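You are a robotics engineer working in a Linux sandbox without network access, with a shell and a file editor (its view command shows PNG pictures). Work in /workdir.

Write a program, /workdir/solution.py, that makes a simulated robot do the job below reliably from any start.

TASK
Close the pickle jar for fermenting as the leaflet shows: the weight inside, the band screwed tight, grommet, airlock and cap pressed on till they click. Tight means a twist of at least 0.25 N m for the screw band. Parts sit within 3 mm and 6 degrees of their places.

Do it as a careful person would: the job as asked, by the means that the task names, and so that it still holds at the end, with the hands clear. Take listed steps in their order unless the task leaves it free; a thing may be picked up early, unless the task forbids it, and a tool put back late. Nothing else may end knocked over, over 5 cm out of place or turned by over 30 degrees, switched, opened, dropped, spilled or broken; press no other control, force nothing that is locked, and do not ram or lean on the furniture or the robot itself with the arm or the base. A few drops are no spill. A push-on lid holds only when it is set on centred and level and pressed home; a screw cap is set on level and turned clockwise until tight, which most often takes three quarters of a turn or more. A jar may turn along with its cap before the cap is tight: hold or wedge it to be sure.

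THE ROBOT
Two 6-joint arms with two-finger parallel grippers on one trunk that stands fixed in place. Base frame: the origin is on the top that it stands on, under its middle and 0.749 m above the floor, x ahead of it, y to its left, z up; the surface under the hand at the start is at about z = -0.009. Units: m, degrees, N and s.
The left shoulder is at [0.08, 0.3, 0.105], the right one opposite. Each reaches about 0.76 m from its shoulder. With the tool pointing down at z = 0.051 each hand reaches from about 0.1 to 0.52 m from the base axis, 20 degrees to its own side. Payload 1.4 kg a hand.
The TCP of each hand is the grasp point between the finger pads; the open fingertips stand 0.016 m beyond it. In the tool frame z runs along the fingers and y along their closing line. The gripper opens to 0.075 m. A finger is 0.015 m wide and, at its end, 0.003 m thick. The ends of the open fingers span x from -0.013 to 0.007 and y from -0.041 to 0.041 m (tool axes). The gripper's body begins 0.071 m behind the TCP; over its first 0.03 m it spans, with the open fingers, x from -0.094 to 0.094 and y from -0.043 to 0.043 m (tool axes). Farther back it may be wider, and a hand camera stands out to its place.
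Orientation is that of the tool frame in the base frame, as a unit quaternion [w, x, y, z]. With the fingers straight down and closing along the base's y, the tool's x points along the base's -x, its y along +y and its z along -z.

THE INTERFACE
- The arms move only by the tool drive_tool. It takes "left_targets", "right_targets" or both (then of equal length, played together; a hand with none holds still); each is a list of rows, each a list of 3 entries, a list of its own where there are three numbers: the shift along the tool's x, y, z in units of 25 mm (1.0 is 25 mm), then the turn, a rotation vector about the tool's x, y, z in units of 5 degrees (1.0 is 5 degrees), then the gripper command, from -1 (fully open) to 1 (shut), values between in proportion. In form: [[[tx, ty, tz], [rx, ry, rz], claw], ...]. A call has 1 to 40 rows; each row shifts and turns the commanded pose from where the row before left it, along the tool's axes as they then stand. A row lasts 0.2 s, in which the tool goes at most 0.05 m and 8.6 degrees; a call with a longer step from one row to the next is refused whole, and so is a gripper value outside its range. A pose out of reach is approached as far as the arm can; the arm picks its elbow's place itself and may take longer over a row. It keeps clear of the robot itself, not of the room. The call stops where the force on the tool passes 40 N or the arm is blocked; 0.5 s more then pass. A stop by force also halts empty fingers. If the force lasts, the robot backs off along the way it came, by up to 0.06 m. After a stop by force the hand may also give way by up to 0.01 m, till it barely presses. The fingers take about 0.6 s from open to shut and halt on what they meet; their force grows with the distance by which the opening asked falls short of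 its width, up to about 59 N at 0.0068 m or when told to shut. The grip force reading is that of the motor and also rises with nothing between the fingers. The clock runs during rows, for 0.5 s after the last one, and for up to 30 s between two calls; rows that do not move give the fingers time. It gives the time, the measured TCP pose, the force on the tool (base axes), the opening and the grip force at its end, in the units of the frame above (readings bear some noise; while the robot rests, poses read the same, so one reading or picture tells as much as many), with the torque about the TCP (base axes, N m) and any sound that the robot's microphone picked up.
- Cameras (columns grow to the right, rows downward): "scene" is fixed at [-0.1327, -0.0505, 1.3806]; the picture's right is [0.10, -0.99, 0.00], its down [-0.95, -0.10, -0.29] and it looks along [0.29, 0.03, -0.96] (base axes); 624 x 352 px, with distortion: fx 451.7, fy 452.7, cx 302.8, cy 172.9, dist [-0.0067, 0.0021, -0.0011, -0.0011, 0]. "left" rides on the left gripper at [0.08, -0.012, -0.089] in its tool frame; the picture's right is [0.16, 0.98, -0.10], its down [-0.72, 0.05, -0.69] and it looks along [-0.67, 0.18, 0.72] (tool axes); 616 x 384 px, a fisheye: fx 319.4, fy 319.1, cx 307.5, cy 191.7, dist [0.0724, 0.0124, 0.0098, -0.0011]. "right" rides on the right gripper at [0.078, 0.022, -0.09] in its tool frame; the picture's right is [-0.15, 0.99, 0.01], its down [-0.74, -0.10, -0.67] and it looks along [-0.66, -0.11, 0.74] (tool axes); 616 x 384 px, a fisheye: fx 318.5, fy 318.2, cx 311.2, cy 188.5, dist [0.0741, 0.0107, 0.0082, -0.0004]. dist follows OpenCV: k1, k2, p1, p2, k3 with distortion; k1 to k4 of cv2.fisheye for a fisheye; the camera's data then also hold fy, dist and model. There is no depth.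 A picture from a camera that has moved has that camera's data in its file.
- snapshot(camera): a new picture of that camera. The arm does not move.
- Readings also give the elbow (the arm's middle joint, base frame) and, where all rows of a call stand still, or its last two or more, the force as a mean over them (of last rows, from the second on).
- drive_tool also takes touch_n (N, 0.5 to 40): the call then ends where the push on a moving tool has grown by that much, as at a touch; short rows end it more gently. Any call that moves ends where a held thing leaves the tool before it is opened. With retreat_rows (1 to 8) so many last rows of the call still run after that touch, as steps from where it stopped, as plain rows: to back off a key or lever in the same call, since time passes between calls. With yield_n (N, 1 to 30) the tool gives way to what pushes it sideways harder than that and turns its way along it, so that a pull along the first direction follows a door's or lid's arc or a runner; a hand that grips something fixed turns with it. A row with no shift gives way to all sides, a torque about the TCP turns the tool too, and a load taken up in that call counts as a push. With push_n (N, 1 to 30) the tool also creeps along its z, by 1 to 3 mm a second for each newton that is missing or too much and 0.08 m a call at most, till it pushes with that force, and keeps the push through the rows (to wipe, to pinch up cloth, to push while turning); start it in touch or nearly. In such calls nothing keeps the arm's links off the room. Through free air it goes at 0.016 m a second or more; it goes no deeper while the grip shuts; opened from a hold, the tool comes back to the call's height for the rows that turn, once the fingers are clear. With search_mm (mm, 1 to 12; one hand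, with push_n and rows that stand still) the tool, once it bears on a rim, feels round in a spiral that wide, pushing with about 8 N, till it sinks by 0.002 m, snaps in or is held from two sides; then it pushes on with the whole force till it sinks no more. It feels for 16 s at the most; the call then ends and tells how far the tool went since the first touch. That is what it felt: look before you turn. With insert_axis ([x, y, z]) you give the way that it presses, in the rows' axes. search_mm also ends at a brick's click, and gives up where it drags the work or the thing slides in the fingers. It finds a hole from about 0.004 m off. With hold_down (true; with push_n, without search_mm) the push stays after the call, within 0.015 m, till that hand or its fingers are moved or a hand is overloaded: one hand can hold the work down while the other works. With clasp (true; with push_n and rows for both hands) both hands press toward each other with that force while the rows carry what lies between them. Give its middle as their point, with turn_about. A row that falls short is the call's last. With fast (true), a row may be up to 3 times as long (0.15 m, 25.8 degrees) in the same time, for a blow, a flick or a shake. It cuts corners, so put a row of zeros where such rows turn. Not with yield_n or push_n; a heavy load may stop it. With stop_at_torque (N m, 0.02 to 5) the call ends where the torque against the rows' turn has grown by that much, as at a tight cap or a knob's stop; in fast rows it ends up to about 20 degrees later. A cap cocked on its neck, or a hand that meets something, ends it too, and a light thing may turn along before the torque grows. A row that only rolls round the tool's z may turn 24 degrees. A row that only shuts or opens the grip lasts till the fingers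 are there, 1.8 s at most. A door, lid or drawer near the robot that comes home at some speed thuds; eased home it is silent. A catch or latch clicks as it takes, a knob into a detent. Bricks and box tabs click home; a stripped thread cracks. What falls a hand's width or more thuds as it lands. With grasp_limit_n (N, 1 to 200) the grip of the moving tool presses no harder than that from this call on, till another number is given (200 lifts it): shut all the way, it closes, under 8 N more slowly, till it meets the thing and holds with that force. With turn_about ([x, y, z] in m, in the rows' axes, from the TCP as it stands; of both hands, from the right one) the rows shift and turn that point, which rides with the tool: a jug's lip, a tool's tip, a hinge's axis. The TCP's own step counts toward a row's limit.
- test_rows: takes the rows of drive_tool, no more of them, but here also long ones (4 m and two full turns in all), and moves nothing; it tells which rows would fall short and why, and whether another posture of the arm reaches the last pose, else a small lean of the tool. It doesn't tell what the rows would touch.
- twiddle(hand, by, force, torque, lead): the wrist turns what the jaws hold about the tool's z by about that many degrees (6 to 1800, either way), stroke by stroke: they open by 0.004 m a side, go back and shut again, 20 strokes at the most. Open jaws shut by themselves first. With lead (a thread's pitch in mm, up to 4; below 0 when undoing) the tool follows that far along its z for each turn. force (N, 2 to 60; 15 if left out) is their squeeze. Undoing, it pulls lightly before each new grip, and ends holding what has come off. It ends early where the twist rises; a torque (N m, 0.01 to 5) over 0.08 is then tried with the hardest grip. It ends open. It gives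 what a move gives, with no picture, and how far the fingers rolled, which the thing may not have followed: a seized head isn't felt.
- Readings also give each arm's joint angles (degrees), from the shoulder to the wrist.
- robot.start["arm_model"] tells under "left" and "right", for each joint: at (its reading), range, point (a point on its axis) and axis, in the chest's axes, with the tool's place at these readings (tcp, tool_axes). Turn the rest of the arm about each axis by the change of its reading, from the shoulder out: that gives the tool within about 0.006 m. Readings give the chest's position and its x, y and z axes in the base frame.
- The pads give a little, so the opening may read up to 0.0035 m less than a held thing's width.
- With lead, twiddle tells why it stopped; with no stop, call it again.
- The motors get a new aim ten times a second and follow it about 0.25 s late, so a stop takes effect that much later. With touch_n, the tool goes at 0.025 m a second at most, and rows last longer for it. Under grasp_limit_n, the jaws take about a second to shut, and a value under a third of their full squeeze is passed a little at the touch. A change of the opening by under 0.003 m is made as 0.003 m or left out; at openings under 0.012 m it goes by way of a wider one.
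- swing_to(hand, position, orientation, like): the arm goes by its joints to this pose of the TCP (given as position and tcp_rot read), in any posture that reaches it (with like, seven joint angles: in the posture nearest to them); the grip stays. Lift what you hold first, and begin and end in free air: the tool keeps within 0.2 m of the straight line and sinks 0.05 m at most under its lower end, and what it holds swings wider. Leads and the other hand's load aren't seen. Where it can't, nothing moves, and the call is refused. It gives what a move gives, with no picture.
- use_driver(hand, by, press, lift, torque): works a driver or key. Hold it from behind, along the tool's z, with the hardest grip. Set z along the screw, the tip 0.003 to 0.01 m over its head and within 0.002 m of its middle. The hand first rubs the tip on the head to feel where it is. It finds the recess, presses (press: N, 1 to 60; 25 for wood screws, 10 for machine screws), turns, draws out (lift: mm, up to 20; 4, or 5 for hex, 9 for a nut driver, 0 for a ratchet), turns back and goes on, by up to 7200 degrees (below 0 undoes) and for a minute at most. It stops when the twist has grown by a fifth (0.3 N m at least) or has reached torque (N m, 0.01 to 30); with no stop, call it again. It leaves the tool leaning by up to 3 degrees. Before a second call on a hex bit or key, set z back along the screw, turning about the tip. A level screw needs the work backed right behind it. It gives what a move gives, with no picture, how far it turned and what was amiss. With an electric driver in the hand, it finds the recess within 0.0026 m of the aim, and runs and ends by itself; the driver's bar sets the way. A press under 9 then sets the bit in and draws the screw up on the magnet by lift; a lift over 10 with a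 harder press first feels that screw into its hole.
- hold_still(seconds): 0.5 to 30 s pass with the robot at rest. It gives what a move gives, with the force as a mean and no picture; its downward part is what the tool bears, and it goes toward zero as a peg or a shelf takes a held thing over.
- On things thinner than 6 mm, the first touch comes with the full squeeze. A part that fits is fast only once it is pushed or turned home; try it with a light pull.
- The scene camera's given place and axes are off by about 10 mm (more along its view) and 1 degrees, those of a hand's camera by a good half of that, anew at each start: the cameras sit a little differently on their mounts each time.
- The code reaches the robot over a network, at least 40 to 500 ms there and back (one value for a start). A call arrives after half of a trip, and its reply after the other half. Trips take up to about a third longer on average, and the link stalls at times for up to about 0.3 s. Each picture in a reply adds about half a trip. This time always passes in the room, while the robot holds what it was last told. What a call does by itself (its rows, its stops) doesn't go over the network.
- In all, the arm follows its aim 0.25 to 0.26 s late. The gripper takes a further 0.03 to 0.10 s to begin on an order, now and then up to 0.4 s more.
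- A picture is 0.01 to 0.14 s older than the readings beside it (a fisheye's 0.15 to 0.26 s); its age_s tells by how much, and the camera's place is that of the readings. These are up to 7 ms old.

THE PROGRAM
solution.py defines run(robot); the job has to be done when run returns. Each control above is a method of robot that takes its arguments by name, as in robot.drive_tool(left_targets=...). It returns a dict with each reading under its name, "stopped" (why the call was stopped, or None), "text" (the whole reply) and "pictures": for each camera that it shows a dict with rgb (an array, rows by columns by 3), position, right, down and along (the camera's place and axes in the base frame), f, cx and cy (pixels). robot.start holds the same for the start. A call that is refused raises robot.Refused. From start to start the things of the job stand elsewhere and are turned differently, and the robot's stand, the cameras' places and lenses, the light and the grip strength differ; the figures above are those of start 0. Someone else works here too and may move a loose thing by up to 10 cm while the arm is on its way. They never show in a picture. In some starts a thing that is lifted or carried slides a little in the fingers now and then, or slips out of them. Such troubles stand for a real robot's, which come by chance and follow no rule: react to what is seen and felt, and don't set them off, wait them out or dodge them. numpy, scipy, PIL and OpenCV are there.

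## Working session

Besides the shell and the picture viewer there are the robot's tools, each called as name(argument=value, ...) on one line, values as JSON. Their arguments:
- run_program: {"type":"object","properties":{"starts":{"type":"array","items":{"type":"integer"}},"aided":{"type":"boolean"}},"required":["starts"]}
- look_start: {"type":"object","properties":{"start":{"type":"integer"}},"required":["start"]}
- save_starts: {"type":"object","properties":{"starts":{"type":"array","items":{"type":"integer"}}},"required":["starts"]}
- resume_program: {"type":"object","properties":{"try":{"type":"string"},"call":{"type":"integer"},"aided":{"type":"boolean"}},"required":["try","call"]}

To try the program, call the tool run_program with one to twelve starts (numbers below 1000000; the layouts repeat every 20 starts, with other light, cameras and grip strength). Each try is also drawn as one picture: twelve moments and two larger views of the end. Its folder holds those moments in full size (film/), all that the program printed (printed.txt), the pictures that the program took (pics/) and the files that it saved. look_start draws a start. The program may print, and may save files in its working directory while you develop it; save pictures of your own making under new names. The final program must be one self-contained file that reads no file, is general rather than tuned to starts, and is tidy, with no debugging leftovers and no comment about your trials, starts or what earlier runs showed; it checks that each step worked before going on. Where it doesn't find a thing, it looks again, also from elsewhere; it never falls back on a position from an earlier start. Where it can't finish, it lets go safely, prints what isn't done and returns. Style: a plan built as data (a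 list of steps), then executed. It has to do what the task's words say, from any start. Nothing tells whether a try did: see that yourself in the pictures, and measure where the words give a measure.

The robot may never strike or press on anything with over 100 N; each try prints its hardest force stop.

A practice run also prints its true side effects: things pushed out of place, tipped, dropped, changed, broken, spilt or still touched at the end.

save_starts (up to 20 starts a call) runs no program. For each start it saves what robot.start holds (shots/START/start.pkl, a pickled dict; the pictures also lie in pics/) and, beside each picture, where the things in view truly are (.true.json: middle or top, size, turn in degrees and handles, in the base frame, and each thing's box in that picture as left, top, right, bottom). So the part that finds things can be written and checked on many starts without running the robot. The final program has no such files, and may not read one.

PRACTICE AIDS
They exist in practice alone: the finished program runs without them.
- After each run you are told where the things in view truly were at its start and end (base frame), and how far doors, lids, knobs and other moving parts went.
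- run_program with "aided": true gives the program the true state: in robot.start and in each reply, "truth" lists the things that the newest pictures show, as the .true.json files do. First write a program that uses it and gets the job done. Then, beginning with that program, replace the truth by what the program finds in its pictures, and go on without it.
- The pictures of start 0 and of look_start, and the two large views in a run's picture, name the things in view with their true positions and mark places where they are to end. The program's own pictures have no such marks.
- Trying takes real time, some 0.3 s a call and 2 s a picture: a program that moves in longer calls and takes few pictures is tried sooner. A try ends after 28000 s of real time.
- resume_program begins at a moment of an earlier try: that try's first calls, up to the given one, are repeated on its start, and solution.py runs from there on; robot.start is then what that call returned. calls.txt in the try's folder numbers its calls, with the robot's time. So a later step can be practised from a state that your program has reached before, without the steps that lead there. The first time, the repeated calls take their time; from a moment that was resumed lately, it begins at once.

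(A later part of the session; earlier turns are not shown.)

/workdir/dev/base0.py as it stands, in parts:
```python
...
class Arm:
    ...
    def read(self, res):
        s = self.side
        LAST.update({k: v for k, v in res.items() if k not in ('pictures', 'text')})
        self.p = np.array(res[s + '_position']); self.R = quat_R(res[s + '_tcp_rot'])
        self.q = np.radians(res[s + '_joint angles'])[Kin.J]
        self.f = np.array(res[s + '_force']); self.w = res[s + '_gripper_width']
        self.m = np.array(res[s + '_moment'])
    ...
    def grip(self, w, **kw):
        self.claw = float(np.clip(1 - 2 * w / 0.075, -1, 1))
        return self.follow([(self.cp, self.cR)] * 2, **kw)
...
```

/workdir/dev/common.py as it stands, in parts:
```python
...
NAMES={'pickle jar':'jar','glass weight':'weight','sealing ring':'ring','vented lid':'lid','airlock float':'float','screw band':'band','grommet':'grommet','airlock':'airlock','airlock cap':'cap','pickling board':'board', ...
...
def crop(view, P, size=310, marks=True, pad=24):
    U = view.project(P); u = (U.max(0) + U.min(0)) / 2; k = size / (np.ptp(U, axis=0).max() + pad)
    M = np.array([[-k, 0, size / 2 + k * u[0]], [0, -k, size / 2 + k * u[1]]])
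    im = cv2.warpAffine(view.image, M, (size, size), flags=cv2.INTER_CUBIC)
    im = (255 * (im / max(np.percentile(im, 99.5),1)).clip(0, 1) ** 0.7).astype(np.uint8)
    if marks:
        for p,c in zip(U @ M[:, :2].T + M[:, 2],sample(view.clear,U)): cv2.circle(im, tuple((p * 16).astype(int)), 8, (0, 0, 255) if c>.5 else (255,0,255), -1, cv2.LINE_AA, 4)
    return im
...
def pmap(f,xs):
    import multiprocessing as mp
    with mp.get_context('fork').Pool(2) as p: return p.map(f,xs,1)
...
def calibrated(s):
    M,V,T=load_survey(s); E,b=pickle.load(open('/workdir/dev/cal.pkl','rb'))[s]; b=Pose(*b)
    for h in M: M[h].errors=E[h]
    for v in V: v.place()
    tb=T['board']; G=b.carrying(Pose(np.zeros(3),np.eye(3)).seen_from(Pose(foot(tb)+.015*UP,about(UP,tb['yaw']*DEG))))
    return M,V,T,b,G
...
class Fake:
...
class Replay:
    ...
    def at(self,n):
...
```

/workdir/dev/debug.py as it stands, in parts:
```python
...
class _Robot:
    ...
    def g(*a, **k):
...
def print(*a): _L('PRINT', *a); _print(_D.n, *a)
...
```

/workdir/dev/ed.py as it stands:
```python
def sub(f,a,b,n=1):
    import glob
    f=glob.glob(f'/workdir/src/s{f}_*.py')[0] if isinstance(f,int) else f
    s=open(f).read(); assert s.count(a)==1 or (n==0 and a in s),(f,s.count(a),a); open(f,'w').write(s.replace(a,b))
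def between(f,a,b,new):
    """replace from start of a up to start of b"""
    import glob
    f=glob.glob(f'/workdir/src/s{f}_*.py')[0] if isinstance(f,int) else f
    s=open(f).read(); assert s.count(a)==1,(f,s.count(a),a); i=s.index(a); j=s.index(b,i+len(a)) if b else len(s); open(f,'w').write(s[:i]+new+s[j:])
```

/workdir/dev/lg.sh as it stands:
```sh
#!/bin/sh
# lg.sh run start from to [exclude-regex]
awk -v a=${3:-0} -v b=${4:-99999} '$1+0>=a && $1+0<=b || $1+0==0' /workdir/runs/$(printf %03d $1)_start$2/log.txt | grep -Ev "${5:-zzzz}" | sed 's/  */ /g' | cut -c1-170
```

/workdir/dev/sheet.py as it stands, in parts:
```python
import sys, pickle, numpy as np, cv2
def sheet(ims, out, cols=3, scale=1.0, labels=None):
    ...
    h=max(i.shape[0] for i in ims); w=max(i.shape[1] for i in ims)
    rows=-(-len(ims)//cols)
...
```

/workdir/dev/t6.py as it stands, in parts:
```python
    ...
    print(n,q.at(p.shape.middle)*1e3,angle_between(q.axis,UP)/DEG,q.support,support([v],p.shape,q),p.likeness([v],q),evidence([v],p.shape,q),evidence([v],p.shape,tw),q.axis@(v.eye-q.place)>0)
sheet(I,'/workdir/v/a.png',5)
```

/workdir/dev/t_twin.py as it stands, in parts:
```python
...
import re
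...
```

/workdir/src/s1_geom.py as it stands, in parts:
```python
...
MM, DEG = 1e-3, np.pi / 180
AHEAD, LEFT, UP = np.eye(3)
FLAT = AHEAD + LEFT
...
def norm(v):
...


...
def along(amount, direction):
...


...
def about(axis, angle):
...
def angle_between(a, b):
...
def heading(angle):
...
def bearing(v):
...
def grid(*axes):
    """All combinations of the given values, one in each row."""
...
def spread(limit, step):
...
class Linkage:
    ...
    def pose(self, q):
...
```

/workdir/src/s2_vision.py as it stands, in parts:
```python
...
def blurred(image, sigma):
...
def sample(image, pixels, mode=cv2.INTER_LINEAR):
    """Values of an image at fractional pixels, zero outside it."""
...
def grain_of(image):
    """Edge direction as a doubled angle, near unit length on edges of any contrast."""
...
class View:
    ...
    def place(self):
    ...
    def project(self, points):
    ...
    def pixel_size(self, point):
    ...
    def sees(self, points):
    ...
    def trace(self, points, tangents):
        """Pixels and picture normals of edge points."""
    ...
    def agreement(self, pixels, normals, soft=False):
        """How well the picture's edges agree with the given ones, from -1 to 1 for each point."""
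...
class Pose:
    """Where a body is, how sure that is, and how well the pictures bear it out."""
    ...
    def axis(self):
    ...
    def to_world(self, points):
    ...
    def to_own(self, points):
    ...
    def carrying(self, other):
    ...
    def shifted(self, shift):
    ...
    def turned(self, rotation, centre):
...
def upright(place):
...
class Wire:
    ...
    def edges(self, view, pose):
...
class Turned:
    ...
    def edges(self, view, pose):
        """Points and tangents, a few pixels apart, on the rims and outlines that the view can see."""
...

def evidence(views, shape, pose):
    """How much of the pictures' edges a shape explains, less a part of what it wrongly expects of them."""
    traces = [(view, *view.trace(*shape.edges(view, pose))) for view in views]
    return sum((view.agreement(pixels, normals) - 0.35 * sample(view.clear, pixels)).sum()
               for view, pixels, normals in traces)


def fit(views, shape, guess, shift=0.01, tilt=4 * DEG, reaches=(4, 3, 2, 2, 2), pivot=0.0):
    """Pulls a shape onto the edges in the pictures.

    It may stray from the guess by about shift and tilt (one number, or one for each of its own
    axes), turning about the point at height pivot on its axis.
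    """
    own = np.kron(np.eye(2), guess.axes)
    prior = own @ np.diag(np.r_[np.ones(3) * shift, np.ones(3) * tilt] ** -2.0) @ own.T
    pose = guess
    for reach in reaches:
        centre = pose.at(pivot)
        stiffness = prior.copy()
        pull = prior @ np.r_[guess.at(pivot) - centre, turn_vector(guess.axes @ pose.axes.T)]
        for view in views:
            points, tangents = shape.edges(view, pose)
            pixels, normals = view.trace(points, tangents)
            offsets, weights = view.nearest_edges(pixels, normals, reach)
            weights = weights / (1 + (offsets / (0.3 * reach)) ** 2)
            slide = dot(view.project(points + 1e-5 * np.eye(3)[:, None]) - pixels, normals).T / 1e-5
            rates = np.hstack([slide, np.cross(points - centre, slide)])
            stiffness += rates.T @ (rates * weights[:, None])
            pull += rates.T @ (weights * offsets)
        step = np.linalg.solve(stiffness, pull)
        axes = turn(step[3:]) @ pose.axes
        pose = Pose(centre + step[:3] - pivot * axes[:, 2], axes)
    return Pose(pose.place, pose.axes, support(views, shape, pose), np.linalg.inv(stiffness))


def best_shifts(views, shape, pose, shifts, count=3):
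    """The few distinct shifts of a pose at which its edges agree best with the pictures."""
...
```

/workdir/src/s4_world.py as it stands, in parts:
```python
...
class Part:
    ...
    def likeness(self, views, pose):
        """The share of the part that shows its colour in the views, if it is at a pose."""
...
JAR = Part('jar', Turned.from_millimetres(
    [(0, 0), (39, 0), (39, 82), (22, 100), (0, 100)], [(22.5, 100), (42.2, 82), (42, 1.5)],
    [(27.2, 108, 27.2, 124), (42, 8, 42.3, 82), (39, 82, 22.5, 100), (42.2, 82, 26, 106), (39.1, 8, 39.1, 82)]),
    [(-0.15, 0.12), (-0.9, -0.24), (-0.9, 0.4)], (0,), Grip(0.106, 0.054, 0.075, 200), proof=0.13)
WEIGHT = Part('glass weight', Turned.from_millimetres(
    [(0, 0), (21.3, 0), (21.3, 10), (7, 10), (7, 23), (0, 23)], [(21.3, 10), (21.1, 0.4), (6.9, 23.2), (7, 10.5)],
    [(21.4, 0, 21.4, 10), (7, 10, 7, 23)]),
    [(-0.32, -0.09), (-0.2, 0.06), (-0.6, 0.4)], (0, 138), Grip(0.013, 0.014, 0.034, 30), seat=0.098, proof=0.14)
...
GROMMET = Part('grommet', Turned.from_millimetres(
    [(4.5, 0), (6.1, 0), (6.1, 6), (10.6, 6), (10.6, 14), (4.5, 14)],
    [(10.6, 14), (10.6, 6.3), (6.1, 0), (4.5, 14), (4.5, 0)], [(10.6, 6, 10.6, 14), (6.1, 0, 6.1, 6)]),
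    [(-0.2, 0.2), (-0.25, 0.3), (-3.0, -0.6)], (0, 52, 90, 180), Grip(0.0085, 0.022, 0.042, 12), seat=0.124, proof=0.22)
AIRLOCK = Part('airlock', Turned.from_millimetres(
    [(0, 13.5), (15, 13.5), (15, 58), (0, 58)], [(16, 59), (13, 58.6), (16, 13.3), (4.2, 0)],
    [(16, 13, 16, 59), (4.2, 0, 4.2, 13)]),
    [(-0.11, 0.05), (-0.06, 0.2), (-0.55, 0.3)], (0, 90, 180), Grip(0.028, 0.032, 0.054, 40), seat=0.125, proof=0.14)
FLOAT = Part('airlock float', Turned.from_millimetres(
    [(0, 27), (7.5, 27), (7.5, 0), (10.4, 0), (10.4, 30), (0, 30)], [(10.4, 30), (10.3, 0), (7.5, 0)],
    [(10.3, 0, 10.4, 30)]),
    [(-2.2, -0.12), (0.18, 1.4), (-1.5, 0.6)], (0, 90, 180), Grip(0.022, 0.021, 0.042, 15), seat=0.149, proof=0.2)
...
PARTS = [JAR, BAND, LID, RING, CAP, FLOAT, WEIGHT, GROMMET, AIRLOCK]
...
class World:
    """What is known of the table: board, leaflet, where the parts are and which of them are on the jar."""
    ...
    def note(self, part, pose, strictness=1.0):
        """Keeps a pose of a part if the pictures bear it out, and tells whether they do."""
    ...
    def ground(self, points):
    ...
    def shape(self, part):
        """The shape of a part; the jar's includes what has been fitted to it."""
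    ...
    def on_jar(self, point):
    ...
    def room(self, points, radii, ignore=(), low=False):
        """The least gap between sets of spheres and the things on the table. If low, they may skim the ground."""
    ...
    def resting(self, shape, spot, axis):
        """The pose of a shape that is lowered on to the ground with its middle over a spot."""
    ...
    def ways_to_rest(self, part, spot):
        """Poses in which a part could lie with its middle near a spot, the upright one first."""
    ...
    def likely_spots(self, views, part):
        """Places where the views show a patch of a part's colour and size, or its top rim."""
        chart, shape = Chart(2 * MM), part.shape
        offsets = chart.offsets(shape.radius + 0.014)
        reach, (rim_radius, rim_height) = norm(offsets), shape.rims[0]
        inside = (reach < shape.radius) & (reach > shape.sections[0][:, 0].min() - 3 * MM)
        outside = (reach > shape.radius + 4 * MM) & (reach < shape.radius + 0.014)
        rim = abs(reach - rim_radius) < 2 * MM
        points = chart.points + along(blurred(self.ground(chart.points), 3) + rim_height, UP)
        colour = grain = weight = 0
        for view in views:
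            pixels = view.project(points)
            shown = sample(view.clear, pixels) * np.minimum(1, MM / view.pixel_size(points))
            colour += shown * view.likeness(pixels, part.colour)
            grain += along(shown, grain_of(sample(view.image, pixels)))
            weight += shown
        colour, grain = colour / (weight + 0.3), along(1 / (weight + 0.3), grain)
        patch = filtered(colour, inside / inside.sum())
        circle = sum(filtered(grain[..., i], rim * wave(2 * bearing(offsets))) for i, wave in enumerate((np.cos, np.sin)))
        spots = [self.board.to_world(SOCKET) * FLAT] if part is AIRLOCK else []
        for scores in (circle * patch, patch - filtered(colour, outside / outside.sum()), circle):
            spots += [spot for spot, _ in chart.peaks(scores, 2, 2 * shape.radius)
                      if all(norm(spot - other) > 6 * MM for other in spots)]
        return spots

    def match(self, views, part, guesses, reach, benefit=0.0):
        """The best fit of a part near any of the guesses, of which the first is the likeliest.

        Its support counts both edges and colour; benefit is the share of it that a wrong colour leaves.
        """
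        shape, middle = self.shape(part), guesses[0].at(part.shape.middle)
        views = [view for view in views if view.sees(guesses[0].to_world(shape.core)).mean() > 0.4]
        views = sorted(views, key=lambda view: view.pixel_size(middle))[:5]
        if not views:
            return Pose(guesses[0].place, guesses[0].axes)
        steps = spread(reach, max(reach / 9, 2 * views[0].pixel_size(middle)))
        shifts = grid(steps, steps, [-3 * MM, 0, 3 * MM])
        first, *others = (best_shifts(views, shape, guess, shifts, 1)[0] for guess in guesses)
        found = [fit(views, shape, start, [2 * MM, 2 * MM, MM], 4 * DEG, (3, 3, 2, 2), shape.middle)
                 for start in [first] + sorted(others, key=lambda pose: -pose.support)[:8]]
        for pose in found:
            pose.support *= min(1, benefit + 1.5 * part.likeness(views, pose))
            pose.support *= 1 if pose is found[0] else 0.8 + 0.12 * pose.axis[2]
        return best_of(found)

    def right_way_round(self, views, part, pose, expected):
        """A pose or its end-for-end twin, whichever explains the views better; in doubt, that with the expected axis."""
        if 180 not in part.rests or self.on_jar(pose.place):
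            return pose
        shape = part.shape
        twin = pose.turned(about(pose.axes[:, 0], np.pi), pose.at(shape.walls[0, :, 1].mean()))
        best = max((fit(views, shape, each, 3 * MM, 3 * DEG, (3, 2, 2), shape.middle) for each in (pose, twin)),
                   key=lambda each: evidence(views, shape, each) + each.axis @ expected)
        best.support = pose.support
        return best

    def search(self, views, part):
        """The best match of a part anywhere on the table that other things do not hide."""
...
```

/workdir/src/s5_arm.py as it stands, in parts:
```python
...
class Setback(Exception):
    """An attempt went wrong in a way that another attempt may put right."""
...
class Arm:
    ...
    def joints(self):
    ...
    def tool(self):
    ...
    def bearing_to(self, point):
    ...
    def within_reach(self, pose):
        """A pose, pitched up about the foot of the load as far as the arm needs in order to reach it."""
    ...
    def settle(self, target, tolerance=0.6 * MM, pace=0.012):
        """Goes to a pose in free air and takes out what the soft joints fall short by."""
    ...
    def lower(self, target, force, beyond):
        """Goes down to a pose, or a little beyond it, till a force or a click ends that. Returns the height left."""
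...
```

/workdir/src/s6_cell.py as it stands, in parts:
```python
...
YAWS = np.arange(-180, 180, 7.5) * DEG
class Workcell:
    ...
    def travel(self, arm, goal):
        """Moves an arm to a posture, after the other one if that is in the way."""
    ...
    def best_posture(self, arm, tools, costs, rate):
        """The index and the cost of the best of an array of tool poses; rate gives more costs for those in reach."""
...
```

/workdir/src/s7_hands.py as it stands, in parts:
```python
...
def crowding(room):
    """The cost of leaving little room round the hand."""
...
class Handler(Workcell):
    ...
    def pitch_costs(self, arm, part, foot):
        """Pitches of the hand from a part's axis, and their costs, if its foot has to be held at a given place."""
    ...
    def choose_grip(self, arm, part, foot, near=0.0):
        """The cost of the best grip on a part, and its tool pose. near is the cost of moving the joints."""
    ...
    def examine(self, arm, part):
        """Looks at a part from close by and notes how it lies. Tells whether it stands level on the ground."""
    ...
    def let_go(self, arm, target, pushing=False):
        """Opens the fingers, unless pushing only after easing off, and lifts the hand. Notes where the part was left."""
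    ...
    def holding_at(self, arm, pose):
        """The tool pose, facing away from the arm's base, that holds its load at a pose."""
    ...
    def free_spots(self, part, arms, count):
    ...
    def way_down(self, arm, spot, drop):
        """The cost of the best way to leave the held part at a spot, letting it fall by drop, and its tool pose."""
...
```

```bash
cd /workdir/dev && cat > t8.py <<'E'
exec(open('common.py').read())
p=FLOAT
for r,s,n in [(20,42,n) for n in (517,523)]:
    R=Replay(r,s); v=R.at(n); J=R.job; W=J.world; W.poses.pop(p); print(v.eye*1e3)
    for sp in W.likely_spots([v],p)+[np.array([.399,.188,0])]:
        q=W.match([v],p,W.ways_to_rest(p,sp),.012); print(n,sp*1e3,q.at(.015)*1e3,q.support,bearing(q.axis)/DEG)
    steps = spread(.012, .012/9); shifts = grid(steps, steps, [-3 * MM, 0, 3 * MM])
    C=sorted((best_shifts([v],p.shape,g,shifts,1)[0] for g in W.ways_to_rest(p,sp)),key=lambda x:-x.support)[:10]
    for c in C:
        f=fit([v],p.shape,c,[2*MM,2*MM,MM],4*DEG,(3,3,2,2),.015); g=fit([v],p.shape,c,4*MM,8*DEG,(5,4,3,2,2),.015)
        print(round(c.support,2),round(bearing(c.axis)/DEG),c.at(.015)*1e3,'->',round(f.support,2),round(bearing(f.axis)/DEG),f.at(.015)*1e3,'->',round(g.support,2),round(bearing(g.axis)/DEG),g.at(.015)*1e3)
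E
python t8.py
```

```text
[258.73 237.86  72.91]
517 [552. -10.   0.] [564.2  -17.89   9.52] 0.028877957987658534 -89.6867122588977
517 [372. 194.   0.] [384.86 193.93  22.71] 0.1687368304146773 164.12054462165284
517 [364. 200.   0.] [376.51 192.15  20.51] 0.06692299269567455 1.8498467586947966
517 [558. -16.   0.] [571.06 -27.02  13.38] 0.03166826898995097 94.76872082366006
517 [582. 108.   0.] [594.49 120.27   7.88] 0.0 -10.964461988210662
517 [ 388. -152.    0.] [ 379.09 -162.9    21.68] -0.0 -101.4111783660294
517 [399. 188.   0.] [404.67 187.62  20.74] 0.3559823732898701 -18.41693613656585
0.33 -15 [405.67 188.    20.42] -> 0.45 -18 [404.67 187.62  20.74] -> 0.65 -22 [400.76 187.98  22.3 ]
0.3 165 [396.33 190.67  20.42] -> 0.43 163 [395.67 190.66  20.31] -> 0.44 163 [394.64 190.97  20.54]
0.29 -30 [405.67 184.    20.42] -> 0.35 -27 [405.2  184.71  20.5 ] -> 0.68 -22 [400.52 187.85  22.44]
0.29 150 [411.   184.    17.42] -> 0.3 150 [411.25 183.78  17.36] -> 0.34 152 [411.65 183.97  17.96]
0.2 -180 [400.33 188.    22.02] -> 0.18 160 [399.75 188.3   22.33] -> 0.18 154 [398.65 188.76  22.7 ]
0.2 0 [399.   189.33  22.02] -> 0.13 -56 [397.39 189.68  22.36] -> 0.16 -12 [395.86 190.19  23.2 ]
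0.2 0 [407.   192.    20.42] -> 0.19 -3 [406.56 191.37  20.52] -> 0.23 -6 [405.37 191.16  20.99]
0.18 -45 [395.   184.    23.42] -> 0.17 -42 [395.69 184.18  23.19] -> 0.2 -38 [398.03 184.06  22.01]
0.18 180 [409.67 189.33  17.42] -> 0.19 -180 [409.38 189.25  17.65] -> 0.2 -180 [408.6  189.56  18.03]
0.17 135 [389.67 197.33  17.42] -> 0.21 134 [389.02 197.63  17.8 ] -> 0.21 135 [386.47 198.7   18.9 ]
[254.22 243.02  70.79]
523 [368. 196.   0.] [379.68 195.03  20.45] 0.12500616691507635 164.94745644649169
523 [550.  -8.   0.] [562.57 -21.48  12.93] 0.022940530535122648 -13.635156779951384
523 [362. 202.   0.] [371.95 197.59  22.68] 0.09605707079006312 164.93991320355354
523 [556. -16.   0.] [568.44 -21.5    9.57] 0.029983723646882426 -90.43896508934029
523 [470. 158.   0.] [481.86 158.29  22.77] 0.023861327056569508 174.96541171722444
523 [572. 112.   0.] [584.3  123.16   8.06] 0.0002367759345642429 173.8072864331531
523 [399. 188.   0.] [403.51 187.97  20.46] 0.38467544296374734 161.9740792422615
0.32 -15 [404.33 188.    20.42] -> 0.45 -17 [403.32 188.24  20.54] -> 0.54 -19 [401.2  188.37  21.09]
0.32 165 [404.33 188.    20.42] -> 0.48 162 [403.51 187.97  20.46] -> 0.59 160 [402.02 187.96  20.85]
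0.3 -30 [404.33 184.    20.42] -> 0.37 -28 [403.71 184.69  20.37] -> 0.43 -26 [401.85 186.09  20.9 ]
0.3 150 [411.   184.    17.42] -> 0.33 151 [411.29 183.57  17.64] -> 0.32 151 [412.86 182.96  17.22]
0.24 0 [397.67 189.33  22.02] -> 0.2 -3 [397.94 189.21  21.67] -> 0.26 -11 [396.35 189.7   22.37]
0.23 -180 [397.67 189.33  22.02] -> 0.22 171 [397.9  189.05  21.69] -> 0.26 168 [396.67 189.47  22.28]
0.2 0 [397.67 194.67  23.42] -> 0.19 -1 [398.04 194.46  23.4 ] -> 0.24 -4 [400.06 193.12  23.25]
0.2 120 [395.   197.33  17.42] -> 0.23 120 [394.78 197.26  17.44] -> 0.24 120 [393.05 197.97  18.1 ]
0.2 180 [411.   188.    17.42] -> 0.2 -180 [410.97 188.15  17.15] -> 0.21 180 [410.04 188.46  17.86]
0.19 90 [389.67 200.    17.42] -> 0.05 91 [389.66 199.74  17.6 ] -> 0.04 91 [389.66 199.75  17.61]
```

```bash
cd /workdir/dev && cat t_det.py; cat > t_det.py <<'E'
exec(open('common.py').read())
def one(s):
    global calibrate,spot_board,spot_leaflet
    M,V,T,b,G=calibrated(s); calibrate=lambda v,x:b; spot_board=lambda v:0; V=V[:11]; t0=time.time()
    spot_leaflet=lambda v,x:Pose(*pickle.load(open('worlds.pkl','rb'))[s][1])
    A=[Fake(),Fake()]; A[0].model,A[1].model=M['left'],M['right']
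    W=World(V,A); out=[f'{s:2d}']
    for p in PARTS:
        q=W.search(V,p); ok=W.note(p,q); t=T[NAMES.get(p.name,p.name)]; e=norm((q.at(p.shape.middle)-G.to_world(np.array(t['centre'])))*FLAT)*1e3; ti=angle_between(q.axis,UP)/DEG
        out.append(f"{p.name.split()[-1][:2]} {q.support:.2f}"+(f' E{e:.0f}' if e>4 else '')+(f" t{ti:.0f}/{t['tilt']}" if max(ti,t['tilt'])>6 else '')+('' if ok else ' MISSED')+(f' h{bearing(q.axis)/DEG:.0f}' if ti>60 else ''))
    print(' |'.join(out),f'{time.time()-t0:.0f}s',flush=True)
pmap(one,[int(a) for a in sys.argv[1:]] or range(20))
E
cat > e.py <<'E'
from ed import *
sub(4,"[2 * MM, 2 * MM, MM], 4 * DEG, (3, 3, 2, 2), shape.middle)","3 * MM, 7 * DEG, (wide, wide, 3, 2, 2), shape.middle)")
sub(4,'''        first, *others = (best_shifts(views, shape, guess, shifts, 1)[0] for guess in guesses)
''','''        first, *others = (best_shifts(views, shape, guess, shifts, 1)[0] for guess in guesses)
        wide = round(np.clip(2 * MM / views[0].pixel_size(middle), 2, 5))
''')
between(4,"        points = chart.points + along(blurred(self.ground","        colour, grain = colour / (weight",'''        ground = chart.points + along(blurred(self.ground(chart.points), 3), UP)
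        body_height = rim_height if part in (JAR, AIRLOCK) else min(rim_height, 0.015)
        colour = grain = weight = 0
        for view in views:
            pixels = view.project(ground + rim_height * UP)
            shown = sample(view.clear, pixels) * np.minimum(1, MM / view.pixel_size(ground + rim_height * UP))
            colour += shown * view.likeness(view.project(ground + body_height * UP), part.colour)
            grain += along(shown, grain_of(sample(view.image, pixels)))
            weight += shown
''')
between(2,"def evidence(","def fit(",'''def evidence(views, shape, pose):
    """How many of the pictures' edge points a shape explains, less a share of those that it expects in vain."""
    traces = [(view, *view.trace(*shape.edges(view, pose))) for view in views]
    return sum((view.agreement(pixels, normals) - 0.35 * sample(view.clear, pixels)).sum()
               for view, pixels, normals in traces)


def hollowness(views, shape, pose):
    """How much darker than its edge the middle of a shape's foot is, summed over the views that face it."""
    circles = pose.to_world(along([[0.4], [0.85]], shape.radius * heading(np.arange(24) * np.pi / 12)))
    return sum(np.diff(sample(view.tones, view.project(circles))[..., 2].mean(1))[0] - 0.03
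               for view in views if pose.to_own(view.eye)[2] < 0 and view.sees(circles).min() > 0.9)


''')
sub(4,'''        best = max((fit(views, shape, each, 3 * MM, 3 * DEG, (3, 2, 2), shape.middle) for each in (pose, twin)),
                   key=lambda each: evidence(views, shape, each) + each.axis @ expected)
''','''        best = max((fit(views, shape, each, 3 * MM, 3 * DEG, (3, 2, 2), shape.middle) for each in (pose, twin)),
                   key=lambda each: evidence(views, shape, each) + each.axis @ expected
                   + (40 * hollowness(views, shape, each) if part is FLOAT else 0))
''')
E
python e.py; time python t_twin.py 19 20; time python t_det.py
```

```text
exec(open('common.py').read())
def scene(k):
    """views, world, truth (in my frame) for a survey"""
    if isinstance(k,int):
        M,V,T,b,G=calibrated(k); V=V[:11]; W=World.__new__(World); W.board=b; W.table=b.place[2]-.015
        for v in V: anchor(v,b)
        balance_colours(V,b); f=f'cache/leaf{k}.pkl'
        if not os.path.exists(f): L=spot_leaflet(V,b); pickle.dump((L.place,L.axes),open(f,'wb'))
        W.leaflet=Pose(*pickle.load(open(f,'rb'))); name=str(k)
    else:
        R=Replay(k); first=next(l for l in R.looks if l['world']); V=[]; name=R.name
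        for l in [l for l in R.looks if not l['world']][-11:]:
            l=dict(l,scene=first['scene'],arms={h:dict(a,errors=first['arms'][h]['errors'],cast=first['arms'][h]['cast']) for h,a in l['arms'].items()}); V.append(R.at(l))
        T=V[-1].T; R.at(first); W=R.job.world; b=W.board; tb=T['board']
        for v in V: anchor(v,b)
        d=np.round((bearing(b.axes[:,0])-tb['yaw']*DEG)/np.pi)*np.pi
        G=b.carrying(Pose(np.zeros(3),np.eye(3)).seen_from(Pose(foot(tb)+.015*UP,about(UP,tb['yaw']*DEG+d))))
    W.poses={}; W.fitted=[]
    return name,V,W,{p:(G.to_world(np.array(T[p.name.split()[-1]]['centre'])),T[p.name.split()[-1]]['tilt']) for p in PARTS if p.name.split()[-1] in T}
def one(k):
    name,V,W,T=scene(k); out=[name]; m=W.match; t0=time.process_time(); res={}
    for p in PARTS:
        F=[]; W.match=lambda *a:F.append(m(*a)) or F[-1]
        P=W.search(V,p); ok=W.note(p,P); c,t=T[p]; e=(P.at(p.shape.middle)-c)*1e3; dt=angle_between(P.axis,UP)/DEG-t
        good=[(i,f.support) for i,f in enumerate(F) if norm(f.at(p.shape.middle)-c)<.012]; bad=max([f.support for f in F if norm(f.at(p.shape.middle)-c)>=.012],default=0)
        res[p.name]=(e,P.support,bad)
        if not ok or norm(e)>7 or abs(dt)>8 or bad>p.proof*.8 or P.support<1.3*p.proof: out.append(f"\n   {p.name} {ok} s{P.support:.2f} e{e.round()} t{t} dt{dt:.0f} good{[(i,round(float(s),2)) for i,s in good]} bad{bad:.2f}")
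    if len(out)>1: print(*out,flush=True)
    return res
if __name__=='__main__':
    os.makedirs('cache',exist_ok=True)
    K=[k for a in sys.argv[1:] for k in (range(20) if a=='old' else [rundir(*map(int,a.split(':')))] if ':' in a else rundirs(int(a)))]
    R=pmap(one,K)
    for p in PARTS: print(p.name,np.median([r[p.name][0] for r in R],0),'s',np.percentile([r[p.name][1] for r in R],[0,10,50]),'bad',np.percentile([r[p.name][2] for r in R],[50,90,100]))
244
grommet 019:26 379 7 0 0.51 [-5.4 -3.   3.8] closed
jar 019:31 29 9 12 0.3 [2.4 2.2 4.7] closed
jar 019:31 52 5 0 0.45 [ 0.1 -0.1  0.1] closed
grommet 019:40 276 2 0 0.47 [-0.5  3.6  3.1] closed
vented lid 019:45 155 14 13 0.76 [ 0.7 -0.3 -3.6] closed
airlock 019:49 344 1 0 0.42 [-2.8 -0.6  3.3] closed
grommet 019:50 308 2 0 0.55 [ 1.1  2.1 -1.8] closed
grommet 019:50 344 88 90 0.37 [ 0.  -1.2 -3.4] closed
grommet 019:50 365 88 90 0.43 [ 0.3  0.5 -0.1] closed
grommet 019:50 387 40 52 0.43 [ 3.1  0.2 -0.7] closed
grommet 019:50 396 53 52 0.37 [-2.4 -1.   1.4] closed
jar 019:56 54 1 0 0.37 [-1.8 -0.1  4.8] closed
airlock 019:57 380 1 0 0.57 [-3.6 -0.1  2.6] closed
jar 020:34 49 0 0 0.39 [-0.4  0.3  5. ] closed
sealing ring 020:34 100 3 0 0.85 [-65.5  -9.6 -13. ] closed
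airlock float 020:34 440 2 0 0.73 [-1.4  0.4  2. ] closed
airlock 020:35 380 1 0 0.54 [-2.8 -1.5  2.1] closed
airlock 020:42 363 1 0 0.56 [-1.5 -1.   1.3] closed
airlock float 020:42 465 88 89 0.56 [0.3 0.1 0.1] open
airlock float 020:42 489 89 89 0.59 [ 0.6 -0.5 -0. ] open
airlock float 020:42 507 89 89 0.54 [-4.6 -2.3  2. ] open
airlock float 020:42 509 90 89 0.53 [-20.3   8.4   4.8] open
airlock float 020:42 517 89 89 0.54 [-16.7   5.3   4.8] open
airlock float 020:42 523 93 89 0.46 [-3.1  0.2  0. ] open
airlock float 020:42 545 89 89 0.52 [-4.2 -2.6  1.7] open
airlock float 020:42 547 90 89 0.59 [-0.1 -0.3 -0.2] open
airlock float 020:43 454 2 0 0.7 [-1.9  2.   2.1] closed
airlock cap 020:43 721 178 180 0.7 [ 0.7 -0.1 -0.4] open
jar 020:44 50 1 0 0.35 [ 1.8 -0.5 -3.4] closed
airlock float 020:44 401 91 90 0.47 [ 0.6 -0.6  0.5] open
airlock float 020:44 403 92 90 0.5 [ 0.9 -0.6  0.8] open
airlock float 020:44 438 92 90 0.52 [-0.9  0.   1.6] closed
vented lid 020:45 162 1 0 0.71 [-0.7 -0.7  1.9] closed
grommet 020:45 359 2 0 0.6 [ 0.5  1.4 -1.4] closed
grommet 020:48 306 1 0 0.47 [ 0.7  1.9 -1.5] closed
airlock 020:48 357 2 0 0.55 [-1.6  0.6  1.3] closed
airlock cap 020:48 432 2 0 0.76 [ 1.  -1.4 -1.2] closed
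glass weight 020:50 29 16 24 0.43 [0.5 0.2 0.1] closed
jar 020:53 29 0 0 0.26 [-2.7 -0.3  1. ] closed
airlock 020:56 345 1 0 0.43 [-2.1  1.1  2.8] closed
 1 |ja 0.31 |ba 0.64 |li 0.72 |ri 0.72 |ca 0.58 |fl 0.43 |we 0.36 |gr 0.35 |ai 0.30 32s
 0 |ja 0.38 |ba 0.69 |li 0.69 |ri 0.52 |ca 0.67 |fl 0.50 |we 0.28 |gr 0.31 |ai 0.28 33s
 2 |ja 0.36 |ba 0.43 t27/27 |li 0.60 |ri 0.69 |ca 0.68 |fl 0.50 |we 0.43 |gr 0.42 |ai 0.33 38s
 3 |ja 0.40 |ba 0.63 |li 0.70 |ri 0.75 |ca 0.63 |fl 0.70 |we 0.43 |gr 0.54 |ai 0.39 38s
 5 |ja 0.41 |ba 0.58 |li 0.48 t41/42 |ri 0.69 |ca 0.67 |fl 0.69 |we 0.43 |gr 0.58 |ai 0.31 36s
 4 |ja 0.25 |ba 0.51 |li 0.61 |ri 0.56 |ca 0.61 |fl 0.26 t92/90 h151 |we 0.32 |gr 0.36 |ai 0.38 39s
 6 |ja 0.23 |ba 0.57 t26/25 |li 0.74 |ri 0.70 |ca 0.58 |fl 0.72 |we 0.46 |gr 0.61 |ai 0.34 32s
 7 |ja 0.39 E5 |ba 0.64 |li 0.69 |ri 0.56 |ca 0.42 t7/37 |fl 0.54 |we 0.28 t36/39 |gr 0.51 |ai 0.22 32s
 8 |ja 0.27 |ba 0.57 |li 0.64 |ri 0.72 |ca 0.66 |fl 0.65 |we 0.39 |gr 0.53 |ai 0.29 34s
 9 |ja 0.30 E6 |ba 0.49 t16/16 |li 0.39 |ri 0.58 |ca 0.60 |fl 0.44 |we 0.29 |gr 0.36 |ai 0.23 37s
10 |ja 0.28 |ba 0.66 |li 0.73 |ri 0.73 |ca 0.63 |fl 0.53 |we 0.19 t28/24 |gr 0.51 |ai 0.31 37s
11 |ja 0.35 E5 t15/12 |ba 0.67 |li 0.74 |ri 0.71 |ca 0.48 |fl 0.69 |we 0.36 |gr 0.51 |ai 0.17 t178/0 h169 39s
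12 |ja 0.24 |ba 0.43 t17/18 |li 0.47 |ri 0.52 |ca 0.54 |fl 0.59 |we 0.41 |gr 0.33 |ai 0.32 37s
13 |ja 0.39 |ba 0.64 |li 0.67 |ri 0.67 |ca 0.54 |fl 0.50 |we 0.32 |gr 0.59 |ai 0.21 36s
14 |ja 0.22 |ba 0.57 |li 0.74 |ri 0.66 |ca 0.74 |fl 0.65 |we 0.45 |gr 0.49 |ai 0.43 39s
15 |ja 0.36 |ba 0.62 |li 0.63 |ri 0.67 |ca 0.70 |fl 0.53 |we 0.24 |gr 0.49 t6/0 |ai 0.35 33s
16 |ja 0.26 |ba 0.51 t20/22 |li 0.63 |ri 0.62 |ca 0.62 |fl 0.53 |we 0.34 |gr 0.49 |ai 0.30 33s
17 |ja 0.31 |ba 0.59 |li 0.65 |ri 0.49 t22/25 |ca 0.69 |fl 0.68 |we 0.49 |gr 0.52 |ai 0.26 39s
18 |ja 0.41 |ba 0.72 |li 0.56 |ri 0.50 |ca 0.62 |fl 0.69 |we 0.35 |gr 0.52 |ai 0.26 35s
19 |ja 0.31 |ba 0.55 |li 0.72 |ri 0.54 |ca 0.63 |fl 0.73 |we 0.49 |gr 0.65 |ai 0.23 39s
real	1m27.060s
user	2m42.072s
sys	0m3.941s

real	6m18.593s
user	12m7.528s
sys	0m4.958s
```

```bash
cd /workdir/dev && cat > e.py <<'E'
from ed import *
between(4,"        wide = round(np.clip","        for pose in found:",'''        wide = round(np.clip(2 * MM / views[0].pixel_size(middle), 3, 5))
        found = [fit(views, shape, first, [2 * MM, 2 * MM, MM], 3 * DEG, (3, 2, 2), shape.middle)]
        found += [fit(views, shape, start, 3 * MM, 7 * DEG, (wide, wide - 1, 2, 2, 2), shape.middle)
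                  for start in sorted(others, key=lambda pose: -pose.support)[:6]]
''')
between(4,"    def right_way_round","    def search",'''    def right_way_round(self, views, part, pose, expected):
        """A pose or its end-for-end twin, whichever explains the views better; in doubt, that with the expected axis."""
        if part in (JAR, WEIGHT, AIRLOCK) or self.on_jar(pose.place):
            return pose
        shape = part.shape
        twin = pose.turned(about(pose.axes[:, 0], np.pi), pose.at(shape.walls[0, :, 1].mean()))
        twin = fit(views, shape, twin, 3 * MM, 3 * DEG, (3, 2, 2), shape.middle)
        twin.support = pose.support

        def merit(each):
            shade = hollowness(views, shape, each) if part is FLOAT else 0
            return evidence(views, shape, each) + 40 * shade + each.axis @ expected

        return max(pose, twin, key=merit)

''')
between(7,"    def pitch_costs","        pitches = np.arange(10,",'''    def pitch_costs(self, arm, part, foot):
        """Pitches of the hand from a part's axis, and their costs, if its foot has to be held at a given place.

        With no such place, they tell how hard it will be to stand the part upright.
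        """
        if foot is None:
            pitches = np.arange(-130, 170, 5) * DEG
            return pitches, 5 * abs(pitches - 10 * DEG) + 25 * np.clip(abs(pitches) - 50 * DEG, 0, 20 * DEG)
''')
between(7,"    def way_down","    def rearrange",'''    def way_down(self, arm, spot, drop=0.0, lying=False):
        """The cost of the best way to leave the held part at a spot, letting it fall by drop, and its tool pose.

        A part that is laid on its side is turned so that the next grip can stand it up.
        """
        part, world = arm.load, self.world
        level, yaws = self.holding_at(arm, upright(spot)), about(UP, YAWS[::2])
        toppling = np.arctan2(part.shape.radius, part.shape.middle)
        tools, costs = [], []
        for tilt in np.array([-90, 90]) * DEG if lying else spread(0.8 * toppling, 5 * DEG):
            tipping = about(heading(arm.bearing_to(spot) + np.pi / 2), tilt)
            rest = world.resting(part.shape, spot, tipping @ UP)
            tools.append(level.turned(tipping, spot).shifted(rest.place - spot + drop * UP).turned(yaws, spot))
            costs += [0 if lying else 14 * abs(tilt) / toppling] * len(yaws)
        tools = Pose(np.vstack([tool.place for tool in tools]), np.vstack([tool.axes for tool in tools]))

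        def rate(poses, joints):
            rates = crowding(self.room(arm, joints, part.grip.opening, low=True, alone=True))
            for index in np.flatnonzero(np.isfinite(rates) & lying):
                world.poses[part] = poses[index].carrying(arm.hold)
                with arm.emptied():
                    rates[index] += min(self.choose_grip(each, part, None)[0] for each in self.arms)
                del world.poses[part]
            return rates

        index, cost = self.best_posture(arm, tools, np.array(costs), rate)
        return cost, tools[index]

    def set_down(self, arm, spot=None):
        """Stands the held part on a free spot as nearly upright as the hand can hold it, or else lays it down."""
        part = arm.load
        spots = self.free_spots(part, [arm], 2) + self.free_spots(part, self.arms, 2) if spot is None else [spot]
        manners = [{}] * (part is not AIRLOCK) + [{'lying': True}] * (part in (GROMMET, AIRLOCK, FLOAT))
        for manner in manners + [{'drop': drop} for drop in (0.02, 0.045, 0.07) if part is not JAR]:
            cost, target = min((self.way_down(arm, spot, **manner) for spot in spots), key=lambda way: way[0])
            if np.isfinite(cost):
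                self.travel(arm, arm.model.joints(arm.within_reach(target.shifted(0.025 * UP))))
                arm.settle(target.shifted(8 * MM * UP), 2 * MM)
                arm.lower(target, 10 if part is JAR else 3, 6 * MM)
                return self.let_go(arm, target)
        raise Setback(f'there is no way to set the {part.name} down')

''')
E
grep -n "def spheres" -A14 ../src/s5_arm.py | head -20
```

```text
78:    def spheres(self, joints, opening):
79-        """Middles and radii of spheres that cover the hand, its load, the arm and, last of all, its foot."""
80-        hand = [(*point, 0.029) for point in grid([-0.072, -0.040, -0.005], spread(0.072, 0.036), [-0.09])]
81-        hand += [(*self.model.mount.place, 0.026), (0.03, 0, -0.13, 0.02), (-0.044, 0, -0.125, 0.04)]
82-        for near, far in zip(FINGER_SECTIONS, FINGER_SECTIONS[1:]):
83-            for front, _, _, back in stepped(far, near, 4):
84-                radius = back[1] / 2
85-                hand += [(x, side * (opening / 2 + radius), front[2] - 1.5 * MM, radius)
86-                         for side in (1, -1) for x in np.linspace(front[0] + radius, back[0] - radius, 3)]
87-        if self.load:
88-            hull = self.load.shape.hull
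89-            hand += [(*point, 0) for point in self.hold.to_world(np.vstack([hull, hull[::2] * [0.5, 0.5, 1]]))]
90-        hand, tool, chain = np.array(hand), self.model.pose(joints), self.model.skeleton(joints)
91-        shares = np.r_[5, 4.5, np.linspace(4, 3, 6), np.linspace(2, 1, 7), 0.5]
92-        links = np.maximum(0, 1 - abs(shares[:, None] - np.arange(6))) @ chain
```

```bash
cd /workdir/dev && python - <<'E'
s=open('e.py').read(); i=s.index('between(7,"    def way_down"')
s=s[:i]+'''between(7,"    def way_down","    def rearrange",\'\'\'    def regrip_cost(self, part, pose):
        """How hard it would be to stand a part up that is left at a pose."""
        self.world.poses[part] = pose
        costs = [self.choose_grip(arm.unloaded(), part, None)[0] for arm in self.arms]
        del self.world.poses[part]
        return min(30, *costs)

    def way_down(self, arm, spot, drop, lying):
        """The cost of the best way to leave the held part at a spot, letting it fall by drop, and its tool pose."""
        part, outward = arm.load, heading(arm.bearing_to(spot))
        level, yaws = self.holding_at(arm, upright(spot)), about(UP, YAWS[::4 if lying else 2])
        if lying:
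            onward = [self.regrip_cost(part, self.world.resting(part.shape, spot, axis)) for axis in yaws @ outward]
            costs = {side * (90 * DEG + miss): np.roll(onward, len(yaws) // 2 * (side < 0)) + 10 * abs(miss)
                     for side in (1, -1) for miss in spread(20, 10) * DEG}
        else:
            costs = {tilt: np.full(len(yaws), 14 * abs(tilt) / part.shape.toppling)
                     for tilt in spread(0.75 * part.shape.toppling, 5 * DEG)}
        tools = []
        for tipping in about(np.cross(UP, outward), list(costs)):
            rest = self.world.resting(part.shape, spot, tipping @ UP)
            tools.append(level.turned(tipping, spot).shifted(rest.place - spot + drop * UP).turned(yaws, spot))
        tools = Pose(np.vstack([tool.place for tool in tools]), np.vstack([tool.axes for tool in tools]))

        def rate(_, joints):
            return crowding(self.room(arm, joints, part.grip.opening, low=True, alone=True))

        index, cost = self.best_posture(arm, tools, np.concatenate(list(costs.values())), rate)
        return cost, tools[index]

    def set_down(self, arm, spot=None):
        """Stands the held part on a free spot as nearly upright as the hand can hold it, or else lays it down."""
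        part = arm.load
        spots = self.free_spots(part, [arm], 2) + self.free_spots(part, self.arms, 2) if spot is None else [spot]
        lyings = {AIRLOCK: [True], GROMMET: [False, True], FLOAT: [False, True]}.get(part, [False])
        for drop, lying in product([0] if part is JAR else [0, 0.02, 0.045, 0.07], lyings):
            cost, target = min((self.way_down(arm, each, drop, lying) for each in spots), key=lambda way: way[0])
            if np.isfinite(cost):
                self.travel(arm, arm.model.joints(arm.within_reach(target.shifted(0.025 * UP))))
                arm.settle(target.shifted(8 * MM * UP), 2 * MM)
                arm.lower(target, 10 if part is JAR else 3, 6 * MM)
                return self.let_go(arm, target)
        raise Setback(f'there is no way to set the {part.name} down')

\'\'\')
sub(2,"        self.solid = np.zeros((2000","        self.toppling = np.arctan2(corners[corners[:, 1] < corners[:, 1].min() + MM, 0].max(), self.middle)\\n        self.solid = np.zeros((2000")
sub(5,"    def slack(self, pose):",\'\'\'    def unloaded(self):
        """This arm as it would be with nothing in its hand."""
        arm = copy(self)
        arm.load = None
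        return arm

    def slack(self, pose):\'\'\')
sub(6,"self.arms[arm is self.arms[0]]","self.arms[arm.side == 'left']")
'''
open('e.py','w').write(s)
E
python e.py && time python t_plan.py 4 5 0 7 && python t_twin.py 19 20
```

```text
5 [34  7] ja:l12 ->[28  0]t0 we:l12 ri:l10 li:NONE li:l-25 ->[26 14]t0 li:l12 ba:l24 gr:r22 ai:r18 fl:l24 ca:r22 25s
4 [15  6] ja:l10 ->[24  2]t0 we:l10 ri:l10 li:r10 ba:l10 gr:l10 ai:r16 fl:NONE fl:r90/c20 ->[35 -3]t90 fl:NONE fl:l50 ->[43 29]t0 fl:l24 ca:r20 39s
0 [30 16] we:NONE we:l-5 ->[23 -3]t0 we:l10 ri:l10 li:l10 ba:l10 gr:l10 ai:l12 fl:l22 ca:l18 21s
7 [41 19] ja:l10 ->[24  0]t0 we:r10 ri:l10 li:NONE li:l-35 ->[26 14]t0 li:l10 ba:r28 gr:l10 ai:l16 fl:r24 ca:r20 25s
244
jar 019:26 29 0 0 0.28 [-2.8 -1.7 -5.2] closed
grommet 019:26 379 4 0 0.5 [-4.7 -2.8  3.1] closed
jar 019:31 29 9 12 0.3 [2.3 2.1 4.8] closed
jar 019:31 52 5 0 0.45 [ 0.1 -0.2  0.1] closed
vented lid 019:45 155 14 13 0.76 [ 0.7 -0.3 -3.3] closed
grommet 019:50 344 89 90 0.37 [-0.3 -0.6 -1.1] closed
grommet 019:50 365 88 90 0.43 [ 0.9  0.6 -0.4] closed
grommet 019:50 387 38 52 0.42 [ 2.1  0.1 -0.4] closed
grommet 019:50 396 53 52 0.37 [-4.1 -1.4  2.1] closed
jar 019:56 54 1 0 0.37 [-1.8 -0.3  4.4] closed
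airlock 019:57 380 1 0 0.57 [-3.5 -0.1  2.5] closed
jar 020:34 49 0 0 0.39 [-0.4  0.3  5. ] closed
sealing ring 020:34 100 3 0 0.84 [-65.4  -9.6 -13.1] closed
airlock float 020:42 465 88 89 0.56 [0.4 0.1 0.1] open
airlock float 020:42 489 89 89 0.59 [ 0.6 -0.5 -0. ] open
airlock float 020:42 507 89 89 0.54 [-4.6 -2.3  2. ] open
airlock float 020:42 509 89 89 0.47 [-20.7   8.1   5.2] open
airlock float 020:42 517 89 89 0.52 [-13.9   4.2   4. ] open
airlock float 020:42 523 93 89 0.45 [-3.   0.2 -0. ] open
airlock float 020:42 545 89 89 0.51 [-4.2 -2.6  1.7] open
airlock float 020:42 547 90 89 0.58 [-0.4 -0.1  0.1] open
airlock cap 020:43 721 178 180 0.7 [ 0.7 -0.1 -0.4] open
airlock float 020:44 401 91 90 0.47 [ 0.6 -0.6  0.5] open
airlock float 020:44 403 91 90 0.5 [ 0.9 -0.6  0.8] open
airlock float 020:44 438 92 90 0.52 [-0.6  0.1  1. ] closed
glass weight 020:50 29 16 24 0.43 [0.5 0.2 0.2] closed
real	1m5.082s
user	1m50.223s
sys	0m0.937s
```

```bash
cd /workdir/dev && cat > t8.py <<'E'
exec(open('common.py').read())
I=[]
for r,s,n,p in [(19,26,29,JAR),(19,26,379,GROMMET),(19,31,52,JAR),(19,56,54,JAR),(19,57,380,AIRLOCK),(20,34,49,JAR)]:
    R=Replay(r,s); v=R.at(n); J=R.job; W=J.world; got=[]; note=W.note; W.note=lambda part,pose,*a:(got.append(pose),note(part,pose,*a))[1]; k=W.poses[p]
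    J.look=lambda a:v; lv=J.examine(v.arm,p); q=got[-1]; I.append(crop(v,p.shape.edges(v,q)[0],330))
    print(n,lv,k.place*1e3,q.place*1e3,W.poses[p].place*1e3,W.ground(q.place)*1e3,angle_between(q.axis,UP)/DEG); os.system(f"./lg.sh {r} {s} {n} {n} | grep -E 'note|weigh'")
sheet(I,'/workdir/v/a.png',6)
E
python -u t8.py
```

```text
29 True [410.19  46.95  10.15] [411.23  49.26   9.81] [411.03  49.15  10.29] 10.82161971801585 0.05070851026472303
 29 note jar True s0.25 (414 51 77) t0.4 T(400 50 75) t0
 29 weigh 10.8 -> (414.7 51.5 12.9)
379 True [306.12 -31.84  10.59] [302.79 -31.67  14.11] [305.4  -30.36  12.02] 10.82161971801585 4.198392633325956
 379 note grommet True s0.39 (307 -29 18) t3.0 T(295 -29 20) t0
 379 weigh 10.8 -> (307.7 -29.1 10.9)
52 True [243.13  55.09  18.17] [228.85  57.92  13.34] [226.19  53.99  12.59] 12.012621762609045 4.557134512196149
 52 note jar True s0.44 (226 54 75) t4.5 T(218 47 75) t0
 52 weigh 12.0 -> (226.2 54.1 12.8)
 52 === lay the weight into the jar t=123.7
54 True [310.16   0.67   3.44] [311.55   0.42   6.4 ] [311.34  -0.39   5.82] 5.214764569211082 0.7114575380602237
 54 note jar True s0.37 (313 -0 64) t1.0 T(292 0 70) t0
 54 weigh 5.2 -> (312.9 -0.2 3.7)
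 54 === lay the weight into the jar t=126.3
380 True [ 397.91 -156.17   13.85] [ 397.81 -155.86   14.04] [ 397.72 -155.97   13.68] 9.50991447718285 0.7637942694135785
 380 note airlock True s0.55 (401 -156 41) t1.9 T(402 -155 41) t0
 380 weigh 13.5 -> (399.9 -155.9 12.9)
49 True [281.78  -1.69  13.23] [281.88  -0.51  11.  ] [281.85  -0.9    9.89] 8.78066098350393 0.2837244288780865
 49 note jar True s0.38 (282 -1 68) t0.7 T(289 2 69) t0
 49 weigh 8.8 -> (282.0 -0.7 7.5)
 49 === lay the weight into the jar t=133.9
```

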